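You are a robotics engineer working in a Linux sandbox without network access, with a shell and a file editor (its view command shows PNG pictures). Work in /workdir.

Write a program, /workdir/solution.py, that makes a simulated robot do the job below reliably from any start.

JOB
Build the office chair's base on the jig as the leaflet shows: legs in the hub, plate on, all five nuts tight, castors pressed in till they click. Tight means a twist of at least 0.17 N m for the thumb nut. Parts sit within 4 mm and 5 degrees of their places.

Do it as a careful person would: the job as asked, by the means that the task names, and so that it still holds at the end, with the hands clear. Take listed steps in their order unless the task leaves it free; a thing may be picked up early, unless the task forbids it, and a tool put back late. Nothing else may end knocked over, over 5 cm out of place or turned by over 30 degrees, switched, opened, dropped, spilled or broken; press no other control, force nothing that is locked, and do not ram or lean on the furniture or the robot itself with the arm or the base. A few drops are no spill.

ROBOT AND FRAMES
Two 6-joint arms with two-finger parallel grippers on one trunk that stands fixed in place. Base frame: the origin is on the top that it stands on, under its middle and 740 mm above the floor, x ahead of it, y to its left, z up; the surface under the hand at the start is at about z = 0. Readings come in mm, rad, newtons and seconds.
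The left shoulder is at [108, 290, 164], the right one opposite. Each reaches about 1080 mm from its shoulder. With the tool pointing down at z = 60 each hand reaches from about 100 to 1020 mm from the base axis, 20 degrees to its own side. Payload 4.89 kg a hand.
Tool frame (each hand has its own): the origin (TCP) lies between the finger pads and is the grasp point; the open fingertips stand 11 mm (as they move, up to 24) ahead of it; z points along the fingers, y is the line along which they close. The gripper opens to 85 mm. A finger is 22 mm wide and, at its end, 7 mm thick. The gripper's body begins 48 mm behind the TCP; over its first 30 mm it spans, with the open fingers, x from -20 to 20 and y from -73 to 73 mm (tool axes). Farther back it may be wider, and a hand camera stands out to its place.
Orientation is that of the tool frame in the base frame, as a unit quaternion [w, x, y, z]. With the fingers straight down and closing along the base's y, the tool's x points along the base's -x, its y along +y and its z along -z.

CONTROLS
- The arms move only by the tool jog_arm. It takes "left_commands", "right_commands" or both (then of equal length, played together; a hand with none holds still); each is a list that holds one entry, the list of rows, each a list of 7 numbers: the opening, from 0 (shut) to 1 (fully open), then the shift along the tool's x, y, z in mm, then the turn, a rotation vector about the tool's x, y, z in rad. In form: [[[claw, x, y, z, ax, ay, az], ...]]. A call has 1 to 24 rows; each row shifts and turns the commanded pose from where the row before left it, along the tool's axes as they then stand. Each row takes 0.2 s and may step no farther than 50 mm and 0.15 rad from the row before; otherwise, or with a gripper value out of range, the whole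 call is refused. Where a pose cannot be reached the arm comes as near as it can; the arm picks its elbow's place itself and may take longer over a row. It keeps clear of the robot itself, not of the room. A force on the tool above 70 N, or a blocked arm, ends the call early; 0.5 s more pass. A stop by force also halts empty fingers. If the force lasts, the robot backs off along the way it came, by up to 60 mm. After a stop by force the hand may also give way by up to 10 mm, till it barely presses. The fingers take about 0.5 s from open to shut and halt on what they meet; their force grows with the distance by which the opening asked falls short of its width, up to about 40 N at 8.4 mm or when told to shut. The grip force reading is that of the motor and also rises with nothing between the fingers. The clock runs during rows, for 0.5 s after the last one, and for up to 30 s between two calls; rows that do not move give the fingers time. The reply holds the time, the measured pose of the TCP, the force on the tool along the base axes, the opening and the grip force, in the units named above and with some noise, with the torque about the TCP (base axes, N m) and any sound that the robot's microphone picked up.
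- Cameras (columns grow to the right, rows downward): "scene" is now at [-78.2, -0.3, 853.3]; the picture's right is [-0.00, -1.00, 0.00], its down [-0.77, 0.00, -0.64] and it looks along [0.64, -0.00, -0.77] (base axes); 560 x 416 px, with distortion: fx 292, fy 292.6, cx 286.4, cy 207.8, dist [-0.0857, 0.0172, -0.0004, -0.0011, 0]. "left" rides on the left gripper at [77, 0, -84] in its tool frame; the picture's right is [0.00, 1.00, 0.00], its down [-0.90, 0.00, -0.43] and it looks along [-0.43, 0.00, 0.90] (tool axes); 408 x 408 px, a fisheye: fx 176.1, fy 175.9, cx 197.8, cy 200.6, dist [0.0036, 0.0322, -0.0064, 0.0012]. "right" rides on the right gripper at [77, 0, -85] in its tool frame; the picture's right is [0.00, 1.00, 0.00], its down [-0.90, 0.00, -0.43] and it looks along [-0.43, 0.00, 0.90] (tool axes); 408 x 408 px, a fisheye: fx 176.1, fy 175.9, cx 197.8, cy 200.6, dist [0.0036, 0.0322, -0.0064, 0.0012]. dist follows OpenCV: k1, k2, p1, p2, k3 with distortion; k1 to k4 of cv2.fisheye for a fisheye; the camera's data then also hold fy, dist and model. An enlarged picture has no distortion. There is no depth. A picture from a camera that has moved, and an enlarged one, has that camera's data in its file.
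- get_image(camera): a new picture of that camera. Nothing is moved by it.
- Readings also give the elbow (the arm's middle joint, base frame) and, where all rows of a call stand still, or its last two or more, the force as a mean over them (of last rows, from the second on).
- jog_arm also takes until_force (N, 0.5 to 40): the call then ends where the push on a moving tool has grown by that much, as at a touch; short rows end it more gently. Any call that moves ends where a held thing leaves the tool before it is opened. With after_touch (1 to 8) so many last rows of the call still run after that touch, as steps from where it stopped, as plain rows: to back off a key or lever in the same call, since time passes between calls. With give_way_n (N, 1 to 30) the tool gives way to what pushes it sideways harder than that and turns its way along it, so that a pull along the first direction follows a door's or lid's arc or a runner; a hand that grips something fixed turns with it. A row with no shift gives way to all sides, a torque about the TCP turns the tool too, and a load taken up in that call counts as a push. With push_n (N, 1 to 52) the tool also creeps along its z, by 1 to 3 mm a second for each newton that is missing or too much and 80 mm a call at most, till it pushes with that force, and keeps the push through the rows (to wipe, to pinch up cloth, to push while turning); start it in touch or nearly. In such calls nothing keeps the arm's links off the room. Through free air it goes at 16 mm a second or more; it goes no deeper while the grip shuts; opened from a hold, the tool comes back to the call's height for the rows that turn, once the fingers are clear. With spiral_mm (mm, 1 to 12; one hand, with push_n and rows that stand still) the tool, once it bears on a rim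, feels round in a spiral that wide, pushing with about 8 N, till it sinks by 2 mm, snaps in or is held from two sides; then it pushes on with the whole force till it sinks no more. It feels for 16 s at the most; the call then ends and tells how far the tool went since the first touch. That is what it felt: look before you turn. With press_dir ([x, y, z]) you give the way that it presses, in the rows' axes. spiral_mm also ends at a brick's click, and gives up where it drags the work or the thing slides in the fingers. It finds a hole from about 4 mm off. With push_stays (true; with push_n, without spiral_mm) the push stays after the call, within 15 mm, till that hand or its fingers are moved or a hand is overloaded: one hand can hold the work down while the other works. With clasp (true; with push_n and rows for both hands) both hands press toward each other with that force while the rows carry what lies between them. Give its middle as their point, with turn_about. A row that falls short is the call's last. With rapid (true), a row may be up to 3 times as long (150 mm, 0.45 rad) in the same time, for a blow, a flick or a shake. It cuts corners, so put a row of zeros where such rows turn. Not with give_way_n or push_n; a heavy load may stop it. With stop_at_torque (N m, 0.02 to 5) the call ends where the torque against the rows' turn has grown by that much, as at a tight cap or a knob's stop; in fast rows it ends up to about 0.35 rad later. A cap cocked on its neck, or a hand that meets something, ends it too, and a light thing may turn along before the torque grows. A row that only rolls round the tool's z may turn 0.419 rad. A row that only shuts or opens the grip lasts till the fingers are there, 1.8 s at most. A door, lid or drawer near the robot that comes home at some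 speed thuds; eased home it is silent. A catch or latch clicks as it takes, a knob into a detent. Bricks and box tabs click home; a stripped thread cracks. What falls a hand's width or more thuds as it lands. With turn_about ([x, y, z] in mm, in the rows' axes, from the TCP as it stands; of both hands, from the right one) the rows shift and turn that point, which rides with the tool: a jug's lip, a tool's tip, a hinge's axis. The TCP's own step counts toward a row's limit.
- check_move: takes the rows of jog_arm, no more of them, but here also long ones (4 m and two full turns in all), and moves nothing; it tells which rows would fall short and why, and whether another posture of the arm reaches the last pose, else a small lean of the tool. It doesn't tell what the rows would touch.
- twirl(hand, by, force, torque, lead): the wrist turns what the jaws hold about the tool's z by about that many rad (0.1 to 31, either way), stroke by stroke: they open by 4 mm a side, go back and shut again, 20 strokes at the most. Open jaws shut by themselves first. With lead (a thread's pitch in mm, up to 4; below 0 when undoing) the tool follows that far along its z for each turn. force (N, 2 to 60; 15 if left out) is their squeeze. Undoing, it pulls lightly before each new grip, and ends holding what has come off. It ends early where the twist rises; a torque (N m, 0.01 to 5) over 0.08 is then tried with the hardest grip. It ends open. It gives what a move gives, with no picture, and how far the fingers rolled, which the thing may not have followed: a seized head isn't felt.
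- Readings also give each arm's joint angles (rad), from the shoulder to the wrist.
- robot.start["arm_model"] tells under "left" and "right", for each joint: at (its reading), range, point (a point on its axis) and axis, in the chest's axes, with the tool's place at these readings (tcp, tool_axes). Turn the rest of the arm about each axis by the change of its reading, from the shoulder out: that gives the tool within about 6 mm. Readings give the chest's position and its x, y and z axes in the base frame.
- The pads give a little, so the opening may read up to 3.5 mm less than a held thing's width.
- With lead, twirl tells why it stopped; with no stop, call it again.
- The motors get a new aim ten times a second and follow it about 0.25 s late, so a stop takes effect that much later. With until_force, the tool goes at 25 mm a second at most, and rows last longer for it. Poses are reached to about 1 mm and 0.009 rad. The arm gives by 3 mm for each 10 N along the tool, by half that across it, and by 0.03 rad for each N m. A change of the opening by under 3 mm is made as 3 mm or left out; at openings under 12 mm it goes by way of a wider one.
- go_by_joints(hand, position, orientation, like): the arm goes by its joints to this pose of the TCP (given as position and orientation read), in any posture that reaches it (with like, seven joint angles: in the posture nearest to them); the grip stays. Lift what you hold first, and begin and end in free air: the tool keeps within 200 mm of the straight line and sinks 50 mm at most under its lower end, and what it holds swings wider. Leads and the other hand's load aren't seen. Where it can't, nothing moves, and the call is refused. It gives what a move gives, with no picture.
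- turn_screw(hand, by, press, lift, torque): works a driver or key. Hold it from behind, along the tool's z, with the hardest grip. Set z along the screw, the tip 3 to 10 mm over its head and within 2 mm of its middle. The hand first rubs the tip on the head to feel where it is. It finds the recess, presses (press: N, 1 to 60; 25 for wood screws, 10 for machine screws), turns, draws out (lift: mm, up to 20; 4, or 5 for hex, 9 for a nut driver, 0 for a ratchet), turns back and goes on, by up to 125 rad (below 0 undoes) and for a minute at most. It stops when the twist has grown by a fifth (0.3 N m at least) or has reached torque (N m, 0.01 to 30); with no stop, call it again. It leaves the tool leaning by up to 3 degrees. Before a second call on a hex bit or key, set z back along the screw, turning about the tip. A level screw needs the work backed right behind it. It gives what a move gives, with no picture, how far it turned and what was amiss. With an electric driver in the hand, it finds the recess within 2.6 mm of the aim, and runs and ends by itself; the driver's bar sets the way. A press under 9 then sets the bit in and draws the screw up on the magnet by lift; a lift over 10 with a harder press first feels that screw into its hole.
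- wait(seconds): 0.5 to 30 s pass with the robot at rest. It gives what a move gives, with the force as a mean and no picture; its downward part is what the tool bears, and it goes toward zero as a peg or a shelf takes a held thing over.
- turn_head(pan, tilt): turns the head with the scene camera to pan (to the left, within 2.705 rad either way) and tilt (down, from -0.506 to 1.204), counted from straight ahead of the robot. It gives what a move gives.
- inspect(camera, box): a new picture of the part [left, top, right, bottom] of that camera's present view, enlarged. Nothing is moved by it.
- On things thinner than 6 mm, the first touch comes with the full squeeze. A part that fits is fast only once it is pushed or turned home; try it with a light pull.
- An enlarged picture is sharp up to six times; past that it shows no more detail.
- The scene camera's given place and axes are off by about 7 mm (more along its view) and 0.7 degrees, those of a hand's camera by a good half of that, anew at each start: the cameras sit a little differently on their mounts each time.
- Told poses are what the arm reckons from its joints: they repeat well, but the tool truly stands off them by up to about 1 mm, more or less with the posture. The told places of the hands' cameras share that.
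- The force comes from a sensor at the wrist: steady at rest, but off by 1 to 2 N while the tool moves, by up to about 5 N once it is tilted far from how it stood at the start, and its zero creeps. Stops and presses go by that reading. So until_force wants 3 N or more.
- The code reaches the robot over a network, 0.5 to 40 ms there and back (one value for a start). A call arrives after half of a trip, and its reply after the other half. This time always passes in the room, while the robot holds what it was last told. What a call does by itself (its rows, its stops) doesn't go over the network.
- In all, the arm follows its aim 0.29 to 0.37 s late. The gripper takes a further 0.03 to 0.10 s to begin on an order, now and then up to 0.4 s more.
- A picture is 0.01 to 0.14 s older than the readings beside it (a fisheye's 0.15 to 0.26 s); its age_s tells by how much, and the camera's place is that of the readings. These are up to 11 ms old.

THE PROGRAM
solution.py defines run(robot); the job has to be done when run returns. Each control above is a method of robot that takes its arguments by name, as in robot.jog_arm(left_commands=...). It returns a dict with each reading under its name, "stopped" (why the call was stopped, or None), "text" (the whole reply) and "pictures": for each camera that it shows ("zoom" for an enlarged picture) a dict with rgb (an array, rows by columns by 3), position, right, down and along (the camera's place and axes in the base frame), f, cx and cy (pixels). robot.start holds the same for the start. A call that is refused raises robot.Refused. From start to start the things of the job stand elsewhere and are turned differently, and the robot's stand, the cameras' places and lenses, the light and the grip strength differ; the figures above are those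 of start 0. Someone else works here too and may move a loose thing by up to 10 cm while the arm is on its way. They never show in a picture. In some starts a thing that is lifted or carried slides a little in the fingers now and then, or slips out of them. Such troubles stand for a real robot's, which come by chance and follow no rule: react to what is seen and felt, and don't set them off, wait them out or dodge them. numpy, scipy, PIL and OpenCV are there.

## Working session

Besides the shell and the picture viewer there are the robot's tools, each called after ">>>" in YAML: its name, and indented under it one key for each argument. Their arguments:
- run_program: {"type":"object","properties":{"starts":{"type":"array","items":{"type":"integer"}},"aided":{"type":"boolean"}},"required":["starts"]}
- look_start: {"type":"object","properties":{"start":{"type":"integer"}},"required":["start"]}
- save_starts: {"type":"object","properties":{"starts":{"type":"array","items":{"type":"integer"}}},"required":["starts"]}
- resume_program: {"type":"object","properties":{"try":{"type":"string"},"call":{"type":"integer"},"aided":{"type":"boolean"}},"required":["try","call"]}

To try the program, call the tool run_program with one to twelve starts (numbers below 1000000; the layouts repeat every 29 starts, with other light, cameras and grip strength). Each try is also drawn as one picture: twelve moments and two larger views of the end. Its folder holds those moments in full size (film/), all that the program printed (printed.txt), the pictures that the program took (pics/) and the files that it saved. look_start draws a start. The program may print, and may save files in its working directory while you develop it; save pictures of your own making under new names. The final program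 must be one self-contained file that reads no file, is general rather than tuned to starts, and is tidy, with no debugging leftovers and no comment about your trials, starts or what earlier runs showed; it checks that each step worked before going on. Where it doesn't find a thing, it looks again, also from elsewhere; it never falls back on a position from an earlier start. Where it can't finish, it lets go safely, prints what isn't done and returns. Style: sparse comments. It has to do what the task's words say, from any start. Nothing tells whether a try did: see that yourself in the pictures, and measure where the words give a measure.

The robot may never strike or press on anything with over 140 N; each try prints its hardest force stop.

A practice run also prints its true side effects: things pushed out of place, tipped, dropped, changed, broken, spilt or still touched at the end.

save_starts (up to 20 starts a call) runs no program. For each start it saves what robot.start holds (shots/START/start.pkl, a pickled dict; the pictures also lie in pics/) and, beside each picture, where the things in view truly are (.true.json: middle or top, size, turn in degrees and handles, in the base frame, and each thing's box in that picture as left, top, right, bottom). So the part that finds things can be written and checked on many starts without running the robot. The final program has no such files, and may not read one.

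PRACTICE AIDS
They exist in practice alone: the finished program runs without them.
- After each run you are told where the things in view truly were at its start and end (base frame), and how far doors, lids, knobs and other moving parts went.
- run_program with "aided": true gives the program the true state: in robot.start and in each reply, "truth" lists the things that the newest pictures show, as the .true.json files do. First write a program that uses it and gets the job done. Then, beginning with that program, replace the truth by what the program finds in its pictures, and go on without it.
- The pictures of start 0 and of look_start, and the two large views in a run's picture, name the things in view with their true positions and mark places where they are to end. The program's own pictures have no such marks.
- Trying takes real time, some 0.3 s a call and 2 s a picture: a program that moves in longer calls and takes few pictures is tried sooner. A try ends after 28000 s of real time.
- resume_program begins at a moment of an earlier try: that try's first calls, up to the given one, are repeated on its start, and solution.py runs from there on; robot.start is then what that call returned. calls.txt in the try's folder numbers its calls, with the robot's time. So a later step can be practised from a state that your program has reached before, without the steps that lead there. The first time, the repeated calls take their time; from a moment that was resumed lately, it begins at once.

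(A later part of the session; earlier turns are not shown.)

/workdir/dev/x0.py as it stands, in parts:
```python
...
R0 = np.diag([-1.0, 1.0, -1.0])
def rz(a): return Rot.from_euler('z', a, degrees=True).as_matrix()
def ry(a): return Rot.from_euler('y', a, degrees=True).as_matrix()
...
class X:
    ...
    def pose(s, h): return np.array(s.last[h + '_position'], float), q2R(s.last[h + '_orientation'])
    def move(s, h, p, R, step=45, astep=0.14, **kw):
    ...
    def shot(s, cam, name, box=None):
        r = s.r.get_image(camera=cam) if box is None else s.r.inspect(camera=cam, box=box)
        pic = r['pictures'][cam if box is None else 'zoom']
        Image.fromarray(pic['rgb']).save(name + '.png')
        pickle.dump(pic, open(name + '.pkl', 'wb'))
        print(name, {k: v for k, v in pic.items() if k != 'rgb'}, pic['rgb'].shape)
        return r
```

```bash
cd /workdir; ls -R runs/004_start0; cat runs/004_start0/printed.txt | head -80; cat runs/004_start0/calls.txt
```

```text
runs/004_start0:
calls.txt
film
film.png
hub.pkl
hub.png
hub_z.pkl
hub_z.png
leaf.pkl
leaf.png
leaf_z.pkl
leaf_z.png
legs.pkl
legs.png
legs_z.pkl
legs_z.png
parts.pkl
parts.png
pics
plate.pkl
plate.png
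plate_z.pkl
plate_z.png
printed.txt
sc_hub.pkl
sc_hub.png
solution.py

runs/004_start0/film:
00_0s.png
01_0s.png
02_7s.png
03_7s.png
04_7s.png
05_13s.png
06_13s.png
07_19s.png
08_19s.png
09_19s.png
10_19s.png
11_19s.png

runs/004_start0/pics:
000_left.json
000_left.png
000_right.json
000_right.png
000_scene.json
000_scene.png
001_zoom.json
001_zoom.png
006_left.json
006_left.png
007_zoom.json
007_zoom.png
011_left.json
011_left.png
012_zoom.json
012_zoom.png
014_right.json
014_right.png
015_zoom.json
015_zoom.png
017_left.json
017_left.png
020_left.json
020_left.png
021_zoom.json
021_zoom.png
sc_hub {'position': array([-7.820e+01, -3.000e-01,  8.533e+02]), 'right': array([-0.0036, -1.    ,  0.    ]), 'down': array([-0.7705,  0.0028, -0.6375]), 'along': array([ 0.6375, -0.0023, -0.7705]), 'f': 994.2, 'cx': 389.0, 'cy': 233.6, 'age_s': 0.038} (414, 560, 3)
move right [ 650. -280.  330.] -> [649.8, -279.9, 329.7] None [0.01, 0.234, 0.0, 1.351, 1.588, 1.571, 0.01]
time: 1.2
left_position: [489.9, 434.6, 357.6]
left_orientation: [0.0, 0.001, 1.0, 0.0]
left_ft_force: [-0.1, 0.0, 0.0]
left_ft_torque: [0.0, -0.02, 0.0]
left_gripper_width: 85.3
left_grasp_force: 0.0
left_joint angles: [-0.351, -0.197, 0.0, 1.719, 1.524, 1.571, -0.353]
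left_elbow: [-16.0, 384.9, 581.0]
right_position: [649.8, -279.9, 329.7]
right_orientation: [0.002, 0.0, 1.0, 0.0]
right_ft_force: [-0.3, -0.1, -0.2]
right_ft_torque: [0.01, -0.04, -0.02]
right_gripper_width: 85.3
right_grasp_force: 0.0
right_joint angles: [0.01, 0.234, 0.0, 1.351, 1.588, 1.571, 0.01]
right_elbow: [158.0, -412.1, 577.0]
right joints allow a turn about the tool's z of: [2.967, -2.967]
chest position: [0.1, 0.0, 163.8]
chest axes: [[1.0, 0.0, 0.0], [0.0, 1.0, 0.0], [0.0, 0.0, 1.0]]
head pan, tilt: [-0.003, 0.88]
dict_keys(['stopped', 'text', 'time', 'left_position', 'left_orientation', 'left_ft_force', 'left_ft_torque', 'left_gripper_width', 'left_grasp_force', 'left_joint angles', 'left_elbow', 'right_position', 'right_orientation', 'right_ft_force', 'right_ft_torque', 'right_gripper_width', 'right_grasp_force', 'right_joint angles', 'right_elbow', "right joints allow a turn about the tool's z of", 'chest position', 'chest axes', 'head pan, tilt', 'truth', 'pictures'])
dict_keys([])
move left [600. 300. 350.] -> [599.7, 300.0, 349.7] None [-0.024, 0.106, 0.0, 1.45, 1.553, 1.573, -1.424]
move left [560.  80. 300.] -> [560.5, 79.6, 300.2] None [0.3, 0.386, 0.0, 1.189, 1.279, 1.391, -2.604]
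leaf {'position': array([656.8, 105.7, 354.9]), 'right': array([ 0.2636, -0.9647,  0.001 ]), 'down': array([-0.6803, -0.1852,  0.7091]), 'along': array([-0.6839, -0.1876, -0.7051]), 'f': 176.1, 'cx': 197.8, 'cy': 200.6, 'fy': 175.9, 'dist': array([ 0.0036,  0.0322, -0.0064,  0.0012]), 'model': 'fisheye', 'age_s': 0.19} (408, 408, 3)
taken
leaf_z {'position': array([656.8, 105.7, 354.8]), 'right': array([ 0.2638, -0.9646,  0.0013]), 'down': array([-0.6801, -0.185 ,  0.7094]), 'along': array([-0.684 , -0.188 , -0.7048]), 'f': 208.6, 'cx': 198.6, 'cy': 205.3, 'age_s': 0.19} (408, 408, 3)
1.18 times; it has an f, cx and cy of its own
move left [600. 300. 350.] -> [600.2, 300.2, 349.3] None [-0.03, 0.108, 0.0, 1.45, 1.553, 1.564, -1.426]
move left [700.  80. 230.] -> [700.0, 80.4, 228.7] None [0.302, 0.555, 0.0, 1.155, 1.709, 1.573, 0.3]
hub {'position': array([622.5,  80.2, 314.2]), 'right': array([7.e-04, 1.e+00, 2.e-04]), 'down': array([ 9.030e-01, -7.000e-04,  4.297e-01]), 'along': array([ 4.297e-01, -1.000e-04, -9.030e-01]), 'f': 176.1, 'cx': 197.8, 'cy': 200.6, 'fy': 175.9, 'dist': array([ 0.0036,  0.0322, -0.0064,  0.0012]), 'model': 'fisheye', 'age_s': 0.212} (408, 408, 3)
hub_z {'position': array([622.5,  80.4, 314.2]), 'right': array([ 9.e-04,  1.e+00, -5.e-04]), 'down': array([ 9.028e-01, -6.000e-04,  4.301e-01]), 'along': array([ 4.301e-01, -9.000e-04, -9.028e-01]), 'f': 459.1, 'cx': 195.8, 'cy': 435.5, 'age_s': 0.213} (408, 408, 3)
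move right [ 650. -306.  150.] -> [649.0, -305.8, 150.2] None [-0.035, 0.323, 0.0, 1.71, 2.028, 1.569, -0.035]
legs {'position': array([ 572.3, -306.4,  234.9]), 'right': array([-1.5e-03,  1.0e+00,  6.0e-04]), 'down': array([0.9044, 0.0012, 0.4267]), 'along': array([ 0.4267,  0.0013, -0.9044]), 'f': 176.1, 'cx': 197.8, 'cy': 200.6, 'fy': 175.9, 'dist': array([ 0.0036,  0.0322, -0.0064,  0.0012]), 'model': 'fisheye', 'age_s': 0.235} (408, 408, 3)
legs_z {'position': array([ 572.2, -306.4,  234.8]), 'right': array([-1.4e-03,  1.0e+00,  4.0e-04]), 'down': array([0.9044, 0.0012, 0.4268]), 'along': array([ 0.4268,  0.0011, -0.9044]), 'f': 194.3, 'cx': 198.4, 'cy': 283.8, 'age_s': 0.226} (408, 408, 3)
move left [700. 400. 200.] -> [699.6, 400.2, 201.6] None [-0.18, 0.365, 0.0, 1.511, 1.878, 1.573, -0.175]
parts {'position': array([621.8, 399.7, 286.8]), 'right': array([-6.4e-03,  1.0e+00,  5.0e-04]), 'down': array([0.9019, 0.0056, 0.4318]), 'along': array([ 0.4318,  0.0032, -0.902 ]), 'f': 176.1, 'cx': 197.8, 'cy': 200.6, 'fy': 175.9, 'dist': array([ 0.0036,  0.0322, -0.0064,  0.0012]), 'model': 'fisheye', 'age_s': 0.201} (408, 408, 3)
move left [860. 580. 150.] -> [860.5, 578.9, 149.6] None [-0.36, 0.845, 0.0, 0.862, 1.703, 1.573, -0.365]
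plate {'position': array([783.4, 579.3, 235.6]), 'right': array([ 0.003 ,  1.    , -0.0013]), 'down': array([ 0.9053, -0.0021,  0.4247]), 'along': array([ 0.4247, -0.0025, -0.9053]), 'f': 176.1, 'cx': 197.8, 'cy': 200.6, 'fy': 175.9, 'dist': array([ 0.0036,  0.0322, -0.0064,  0.0012]), 'model': 'fisheye', 'age_s': 0.2} (408, 408, 3)
plate_z {'position': array([783.3, 579.2, 235.5]), 'right': array([ 2.9e-03,  1.0e+00, -6.0e-04]), 'down': array([ 0.9049, -0.0023,  0.4257]), 'along': array([ 0.4256, -0.0018, -0.9049]), 'f': 298.6, 'cx': 143.5, 'cy': 285.5, 'age_s': 0.211} (408, 408, 3)
1 0.0 s inspect
2 1.2 s jog_arm
3 3.9 s jog_arm
4 6.8 s jog_arm
5 6.8 s get_image
6 6.9 s inspect
7 9.8 s jog_arm
8 12.5 s jog_arm
9 12.5 s get_image
10 12.6 s inspect
11 14.4 s jog_arm
12 14.4 s get_image
13 14.5 s inspect
14 16.8 s jog_arm
15 16.8 s get_image
16 18.8 s jog_arm
17 18.8 s get_image
18 18.9 s inspect
```

View /workdir/runs/004_start0/film.png

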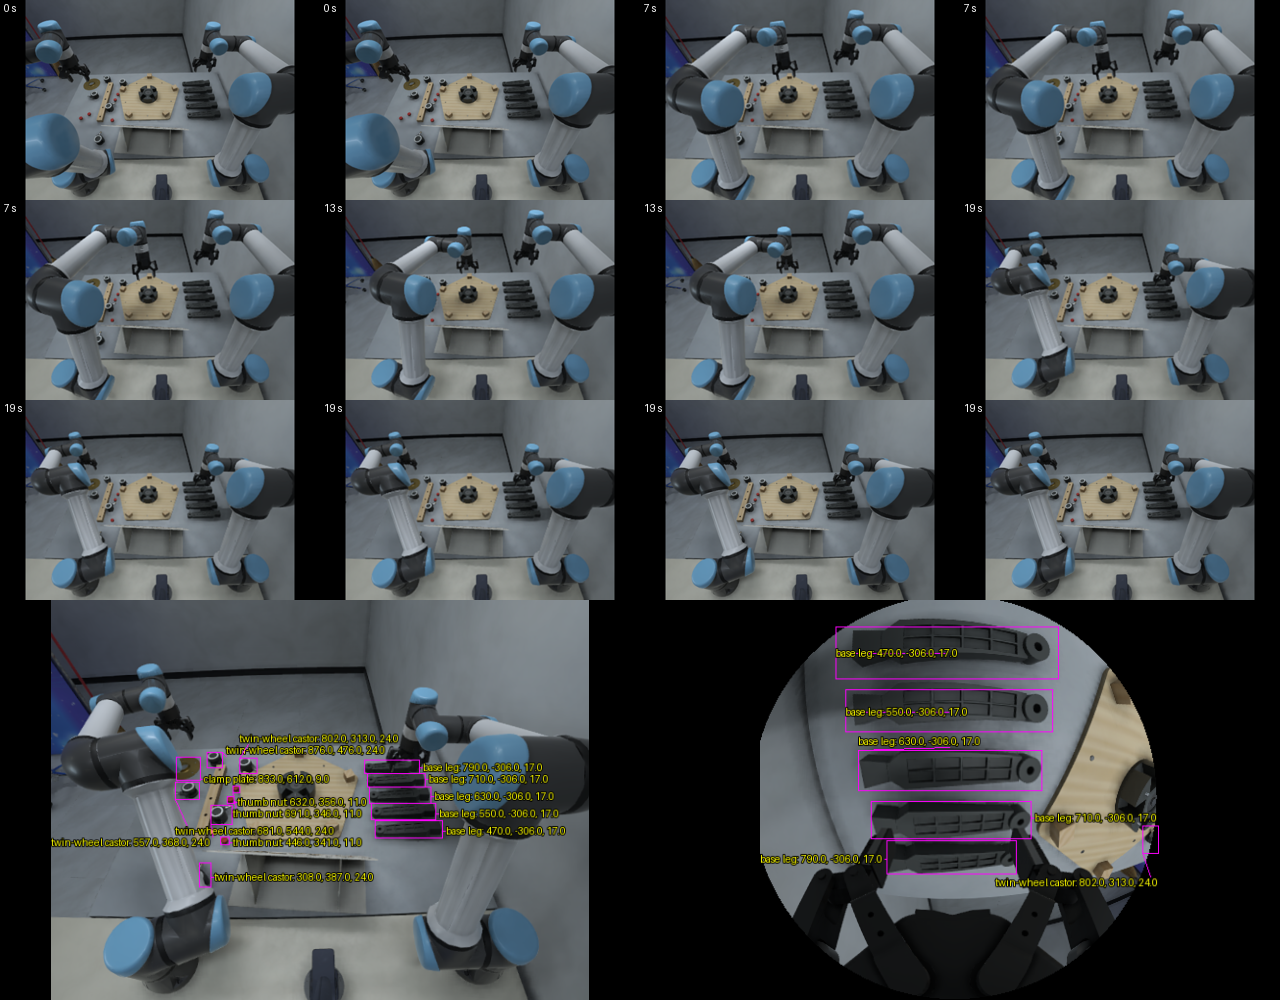

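```bash
cd /workdir; cat > dev/mont.py <<'E'
import sys
from PIL import Image, ImageDraw
import numpy as np
def mont(files, out, cols=3, scale=1.0, gamma=1.0):
    ims=[Image.open(f).convert('RGB') for f in files]
    if gamma!=1: ims=[Image.fromarray((255*(np.array(i)/255.)**gamma).astype('uint8')) for i in ims]
    ims=[i.resize((int(i.width*scale),int(i.height*scale)),Image.BICUBIC) for i in ims]
    w=max(i.width for i in ims); h=max(i.height for i in ims)
    cols=min(cols,len(ims))
    W=Image.new('RGB',(w*cols,h*((len(ims)+cols-1)//cols)))
    d=ImageDraw.Draw(W)
    for k,i in enumerate(ims):
        W.paste(i,((k%cols)*w,(k//cols)*h)); d.text(((k%cols)*w+3,(k//cols)*h+3),'/'.join(files[k].split('/')[-2:]),fill=(255,255,0))
    W.save(out)
if __name__=='__main__':
    mont(sys.argv[4:], 'pics/m.png', int(sys.argv[1]), float(sys.argv[2]), float(sys.argv[3]))
E
r=runs/004_start0; python3 dev/mont.py 3 1.5 0.7 $r/{leaf,leaf_z,hub,hub_z,legs_z,plate_z}.png
```

```text
(no output)
```

View /workdir/pics/m.png

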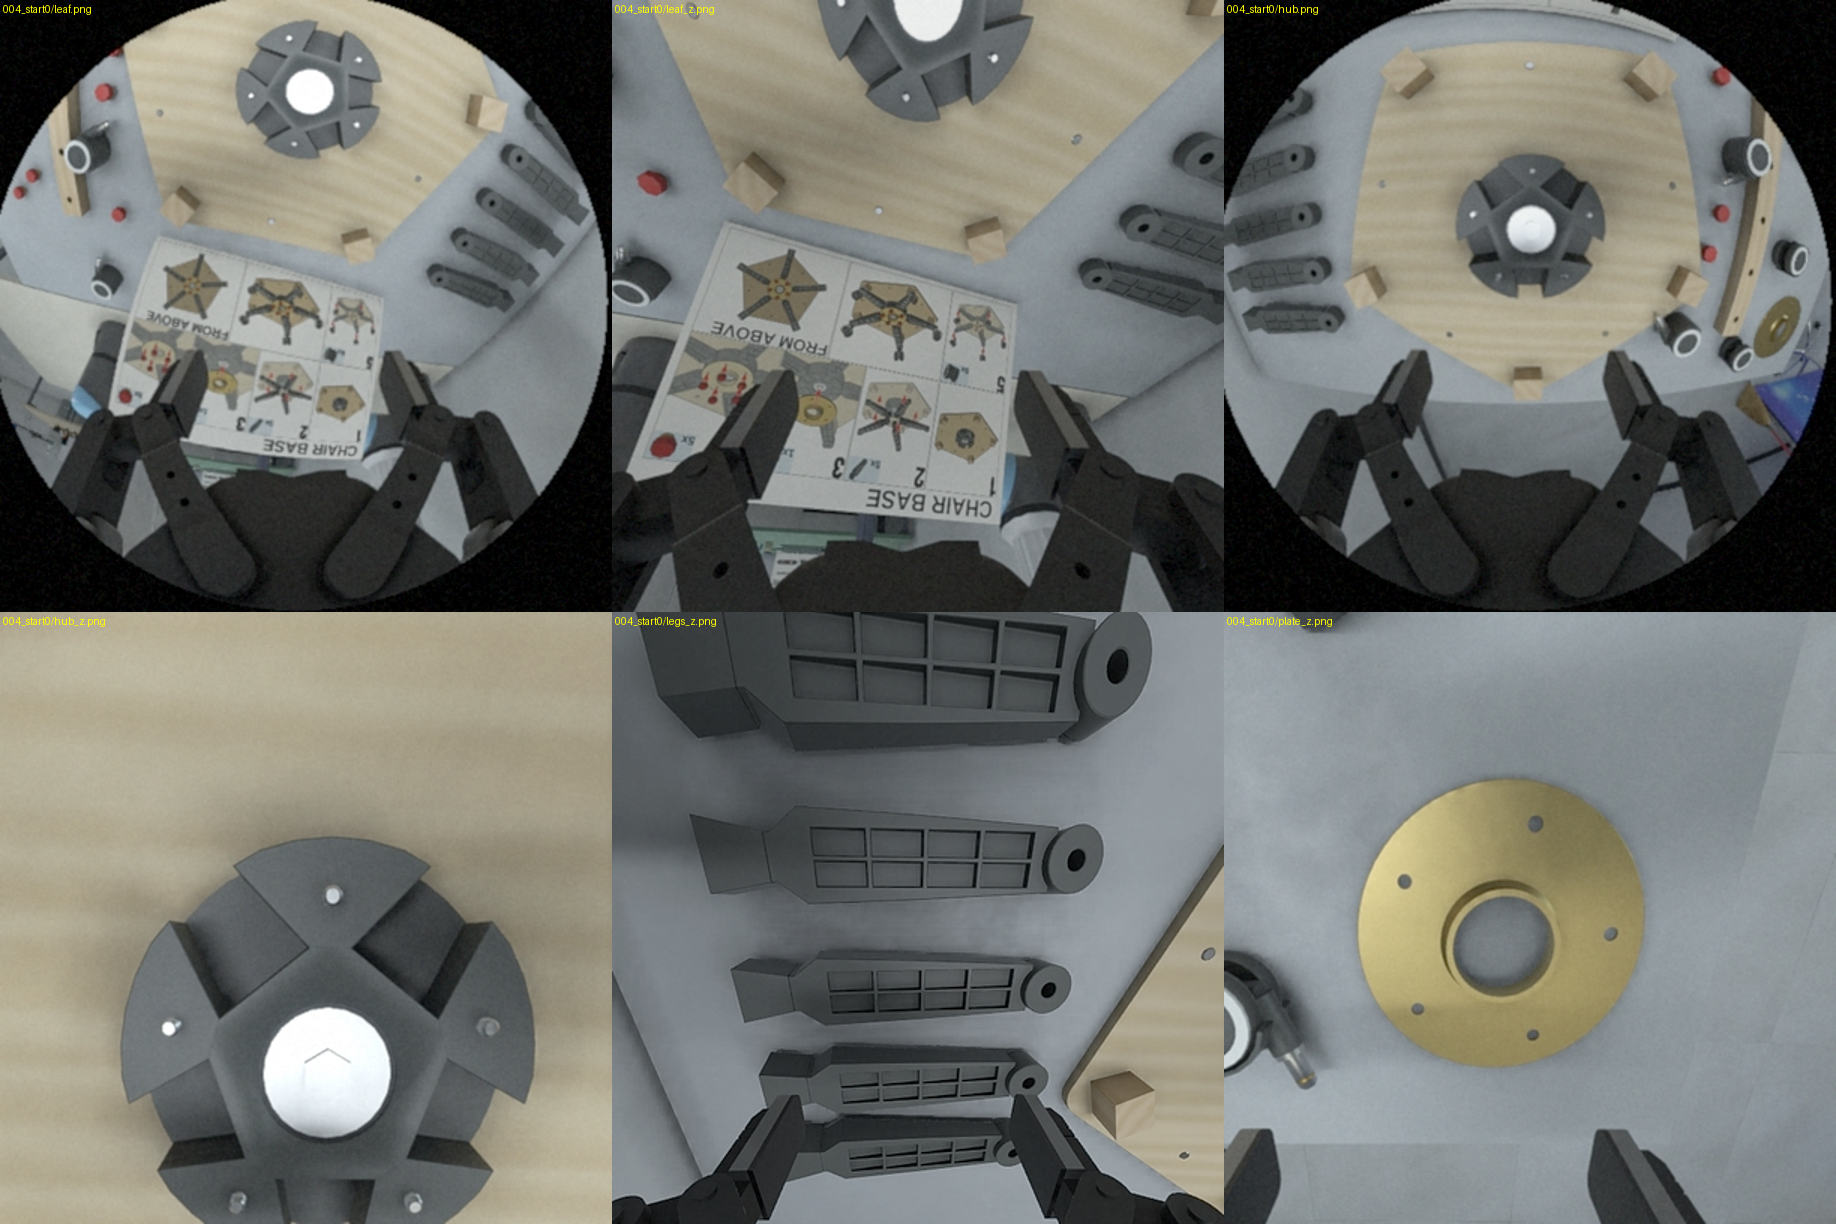

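```bash
cd /workdir; cat >> dev/x0.py <<'E'
CAM = np.array([77.0, 0, -84.5])
CR = np.array([[0, -0.9026, -0.4305], [1, 0, 0], [0, -0.4305, 0.9026]])
def view(target, dist, yaw, pitch, off=-25):
    # camera at dist from target, looking in direction yaw, pitch below horizontal; target off degrees from the camera axis
    d = rz(yaw) @ np.array([np.cos(np.radians(pitch)), 0, -np.sin(np.radians(pitch))])
    R = rz(yaw) @ ry(pitch - (64.5 - off)) @ R0
    return np.array(target) - dist * d - R @ CAM, R
def proj(pic, P):
    v = np.array(P, float) - pic['position']
    x, y, z = v @ pic['right'], v @ pic['down'], v @ pic['along']
    r = np.hypot(x, y); th = np.arctan2(r, z); k = pic['dist']
    td = th * (1 + k[0] * th**2 + k[1] * th**4 + k[2] * th**6 + k[3] * th**8)
    return pic['cx'] + pic['f'] * td * x / r, pic['cy'] + pic['fy'] * td * y / r
def zoom(x, h, name, P, half):
    pic = dict(x.r.start['pictures'][h]); p, R = x.pose(h); C = R @ CR
    pic.update(position=p + R @ CAM, right=C[:, 0], down=C[:, 1], along=C[:, 2])
    u, v = proj(pic, P)
    x.shot(h, name, [int(max(0,u - half)), int(max(0,v - half)), int(min(408,u + half)), int(min(408,v + half))])
E
cat dev/x0.py > solution.py; cat >> solution.py <<'E'
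def run(robot):
    x = X(robot)
    x.move('left', [600, 300, 350], rz(-80) @ R0)
    x.move('left', [560, 40, 340], rz(-165) @ ry(-35) @ R0)
    r=x.shot('left', 'leaf')
    for i,b in enumerate([[120,110,200,190],[180,120,260,200],[120,160,200,240],[180,170,260,250]]):
        x.shot('left', f'leaf_{i}', b)
    x.move('left', [600, 300, 350], rz(-80) @ R0)
    H=[670,74,50]
    x.move('left', *view(H,200,0,90)); x.shot('left','hubtop'); zoom(x,'left','hubtop_z',H,75)
    x.move('left', *view(H,280,-90,45,-10));  zoom(x,'left','hubside_z',H,55)
    x.move('left', [600, 300, 350], rz(-80) @ R0)
    C=[681,544,24]
    x.move('left', *view(C,200,0,90)); zoom(x,'left','cast_top',C,50)
    x.move('left', *view(C,260,0,35,-5)); zoom(x,'left','cast_side',C,40)
    x.move('left', *view(C,260,-90,35,-5)); zoom(x,'left','cast_side2',C,40)
    N=[466,577,11]
    x.move('left', *view(N,180,0,90)); zoom(x,'left','nut_top',N,34)
    x.move('left', *view(N,260,0,35,-5)); zoom(x,'left','nut_side',N,34)
    x.move('left', *view([833,612,9],260,0,35,-5)); zoom(x,'left','plate_side',[833,612,9],55)
    S=[620,430,20]
    x.move('left', *view(S,280,0,90)); zoom(x,'left','strip_top',S,130)
    L=[470,-306,17]
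    x.move('right', *view(L,220,0,90)); zoom(x,'right','leg_top',L,100)
    x.move('right', *view(L,270,0,30,0)); zoom(x,'right','leg_side',L,85)
    x.move('right', [650, -280, 330], R0)
    x.move('right', *view([550,-306,17],300,70,40,0)); zoom(x,'right','leg_end',[550,-356,17],60)
    x.move('right', [650, -280, 330], R0)
E
```

```text
(no output)
```

>>> run_program:
  starts: [0]

```text
start 0: the program ran to its end; ended at 45 s after 36 calls; force stops 0; side effects: none; picture: runs/005_start0/film.png
truly, at the start (base frame, mm): base leg middle [790.0, -306.0, 17.0], turned 90.0 degrees; base leg middle [710.0, -306.0, 17.0], turned 90.0 degrees; base leg middle [630.0, -306.0, 17.0], turned 90.0 degrees; base leg middle [550.0, -306.0, 17.0], turned 90.0 degrees; base leg middle [470.0, -306.0, 17.0], turned 90.0 degrees; clamp plate middle [833.0, 612.0, 9.0], turned 4.0 degrees; twin-wheel castor middle [876.0, 476.0, 24.0], turned -68.0 degrees; thumb nut middle [632.0, 356.0, 11.0], turned -167.0 degrees; twin-wheel castor middle [308.0, 387.0, 24.0], turned -107.0 degrees; thumb nut middle [466.0, 577.0, 11.0], turned -141.0 degrees; twin-wheel castor middle [802.0, 313.0, 24.0], turned 127.0 degrees; thumb nut middle [502.0, 526.0, 11.0], turned -102.0 degrees; twin-wheel castor middle [681.0, 544.0, 24.0], turned -8.0 degrees; thumb nut middle [691.0, 346.0, 11.0], turned 41.0 degrees; twin-wheel castor middle [557.0, 368.0, 24.0], turned -153.0 degrees; thumb nut middle [446.0, 341.0, 11.0], turned -142.0 degrees
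truly, at the end (base frame, mm): base leg middle [790.0, -306.0, 17.0], turned 90.0 degrees; base leg middle [710.0, -306.0, 17.0], turned 90.0 degrees; base leg middle [630.0, -306.0, 17.0], turned 90.0 degrees; base leg middle [550.0, -306.0, 17.0], turned 90.0 degrees; base leg middle [470.0, -306.0, 17.0], turned 90.0 degrees; clamp plate middle [833.0, 612.0, 9.0], turned 4.0 degrees; twin-wheel castor middle [876.0, 476.0, 24.0], turned -68.0 degrees; thumb nut middle [632.0, 356.0, 11.0], turned -167.0 degrees; twin-wheel castor middle [308.0, 387.0, 24.0], turned -107.0 degrees; twin-wheel castor middle [802.0, 313.0, 24.0], turned 127.0 degrees; thumb nut middle [502.0, 526.0, 11.0], turned -102.0 degrees; twin-wheel castor middle [681.0, 544.0, 24.0], turned -8.0 degrees; thumb nut middle [691.0, 346.0, 11.0], turned 41.0 degrees; twin-wheel castor middle [557.0, 368.0, 24.0], turned -153.0 degrees; thumb nut middle [446.0, 341.0, 11.0], turned -142.0 degrees
] -> [364.6, 576.8, 134.0] None [-1.381, -0.667, 0.0, 2.707, 2.171, 0.977, -1.344]
nut_side {'position': array([252.4, 577.3, 160.9]), 'right': array([ 0.0014,  1.    , -0.001 ]), 'down': array([4.982e-01, 2.000e-04, 8.671e-01]), 'along': array([ 0.8671, -0.0018, -0.4982]), 'f': 1014.7, 'cx': 202.5, 'cy': 304.8, 'age_s': 0.202} (408, 408, 3)
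move left [731.3 612.  132.1] -> [730.4, 613.3, 130.3] None [-0.585, 0.435, 0.0, 1.89, 2.843, 1.258, -0.501]
plate_side {'position': array([618.3, 613.1, 157.9]), 'right': array([-0.0029,  1.    ,  0.0012]), 'down': array([5.050e-01, 4.000e-04, 8.631e-01]), 'along': array([ 0.8631,  0.0031, -0.505 ]), 'f': 599.8, 'cx': 210.8, 'cy': 256.9, 'age_s': 0.197} (408, 408, 3)
move left [696.3 430.  214.8] -> [696.6, 430.2, 215.4] None [-0.227, 0.351, 0.0, 1.491, 1.838, 1.574, -0.223]
strip_top {'position': array([619.5, 429.9, 301.5]), 'right': array([-5.9e-03,  1.0e+00,  3.0e-04]), 'down': array([0.9055, 0.0053, 0.4245]), 'along': array([ 0.4245,  0.0028, -0.9055]), 'f': 95.1, 'cx': 203.8, 'cy': 203.8, 'age_s': 0.189} (408, 408, 3)
move right [ 546.3 -306.   151.8] -> [546.5, -305.9, 151.5] None [-0.042, 0.098, 0.0, 1.986, 2.079, 1.569, -0.042]
leg_top {'position': array([ 469.8, -306.3,  236.5]), 'right': array([-2.e-03,  1.e+00,  9.e-04]), 'down': array([0.9058, 0.0014, 0.4237]), 'along': array([ 0.4237,  0.0017, -0.9058]), 'f': 206.9, 'cx': 206.0, 'cy': 370.8, 'age_s': 0.234} (408, 408, 3)
move right [ 347.5 -306.   126. ] -> [372.0, -305.5, 129.9] None [-0.105, -0.545, 0.0, 2.77, 2.749, 1.52, -0.093]
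leg_side {'position': array([ 262.6, -305.9,  164.3]), 'right': array([-0.0035,  1.    , -0.0039]), 'down': array([0.5647, 0.0051, 0.8253]), 'along': array([ 8.253e-01,  7.000e-04, -5.647e-01]), 'f': 355.9, 'cx': 206.1, 'cy': 214.0, 'age_s': 0.232} (408, 408, 3)
move right [ 650. -280.  330.] -> [650.8, -280.7, 328.2] None [0.009, 0.241, 0.0, 1.346, 1.58, 1.571, 0.009]
move right [ 507.3 -423.2  164.9] -> [582.7, -334.3, 251.6] stopped in row 7 (right hand): the arm was blocked; the commanded pose is now the measured one [-0.182, -0.003, 0.0, 1.861, 1.96, 1.384, -0.747]
leg_end {'position': array([ 507.6, -388.9,  318.7]), 'right': array([-0.5493,  0.833 ,  0.0659]), 'down': array([0.6884, 0.4065, 0.6007]), 'along': array([ 0.4735,  0.3754, -0.7968]), 'f': 419.0, 'cx': 238.1, 'cy': 464.6, 'age_s': 0.217} (408, 408, 3)
move right [ 650. -280.  330.] -> [649.7, -279.4, 329.6] None [0.012, 0.234, 0.0, 1.353, 1.592, 1.576, 0.01]
```

```bash
cd /workdir; r=runs/005_start0; grep move $r/printed.txt; python3 dev/mont.py 3 1.5 0.8 $r/{leaf,leaf_0,leaf_1,leaf_2,leaf_3,strip_top}.png; cp pics/m.png pics/m1.png;  python3 dev/mont.py 3 1.5 0.6 $r/{hubtop_z,hubside_z,leg_top,leg_side,leg_end,plate_side}.png; cp pics/m.png pics/m2.png; python3 dev/mont.py 3 1.5 0.6 $r/{cast_top,cast_side,cast_side2,nut_top,nut_side}.png
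```

```text
move left [600. 300. 350.] -> [600.0, 299.6, 349.3] None [-0.024, 0.105, 0.0, 1.454, 1.559, 1.574, -1.426]
move left [560.  40. 340.] -> [561.1, 39.9, 341.3] None [0.309, 0.593, 0.0, 0.787, 0.852, 1.251, -2.656]
move left [600. 300. 350.] -> [599.7, 300.0, 350.5] None [-0.026, 0.105, 0.0, 1.452, 1.557, 1.571, -1.417]
move left [746.3  74.  164.8] -> [745.2, 73.7, 164.0] None [0.293, 0.702, 0.0, 1.079, 1.773, 1.573, 0.29]
move left [670.  163.4 212.4] -> [670.4, 163.5, 212.6] None [0.005, 0.347, 0.0, 1.59, 1.941, 1.054, -1.559]
move left [600. 300. 350.] -> [600.1, 300.5, 350.0] None [-0.028, 0.103, 0.0, 1.454, 1.562, 1.569, -1.426]
move left [757.3 544.  138.8] -> [757.8, 544.0, 138.6] None [-0.363, 0.578, 0.0, 1.354, 1.922, 1.578, -0.367]
move left [579.3 544.  147.1] -> [579.0, 543.7, 148.0] None [-0.651, 0.059, 0.0, 2.339, 2.897, 1.223, -0.56]
move left [681.  645.7 147.1] -> [681.0, 644.7, 146.7] None [-0.716, 0.611, 0.0, 1.286, 1.471, 1.127, -2.388]
move left [542.3 577.  105.8] -> [542.9, 577.6, 106.0] None [-0.581, 0.183, 0.0, 2.025, 2.197, 1.576, -0.579]
move left [364.3 577.  134.1] -> [364.6, 576.8, 134.0] None [-1.381, -0.667, 0.0, 2.707, 2.171, 0.977, -1.344]
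move left [731.3 612.  132.1] -> [730.4, 613.3, 130.3] None [-0.585, 0.435, 0.0, 1.89, 2.843, 1.258, -0.501]
move left [696.3 430.  214.8] -> [696.6, 430.2, 215.4] None [-0.227, 0.351, 0.0, 1.491, 1.838, 1.574, -0.223]
move right [ 546.3 -306.   151.8] -> [546.5, -305.9, 151.5] None [-0.042, 0.098, 0.0, 1.986, 2.079, 1.569, -0.042]
move right [ 347.5 -306.   126. ] -> [372.0, -305.5, 129.9] None [-0.105, -0.545, 0.0, 2.77, 2.749, 1.52, -0.093]
move right [ 650. -280.  330.] -> [650.8, -280.7, 328.2] None [0.009, 0.241, 0.0, 1.346, 1.58, 1.571, 0.009]
move right [ 507.3 -423.2  164.9] -> [582.7, -334.3, 251.6] stopped in row 7 (right hand): the arm was blocked; the commanded pose is now the measured one [-0.182, -0.003, 0.0, 1.861, 1.96, 1.384, -0.747]
move right [ 650. -280.  330.] -> [649.7, -279.4, 329.6] None [0.012, 0.234, 0.0, 1.353, 1.592, 1.576, 0.01]
```

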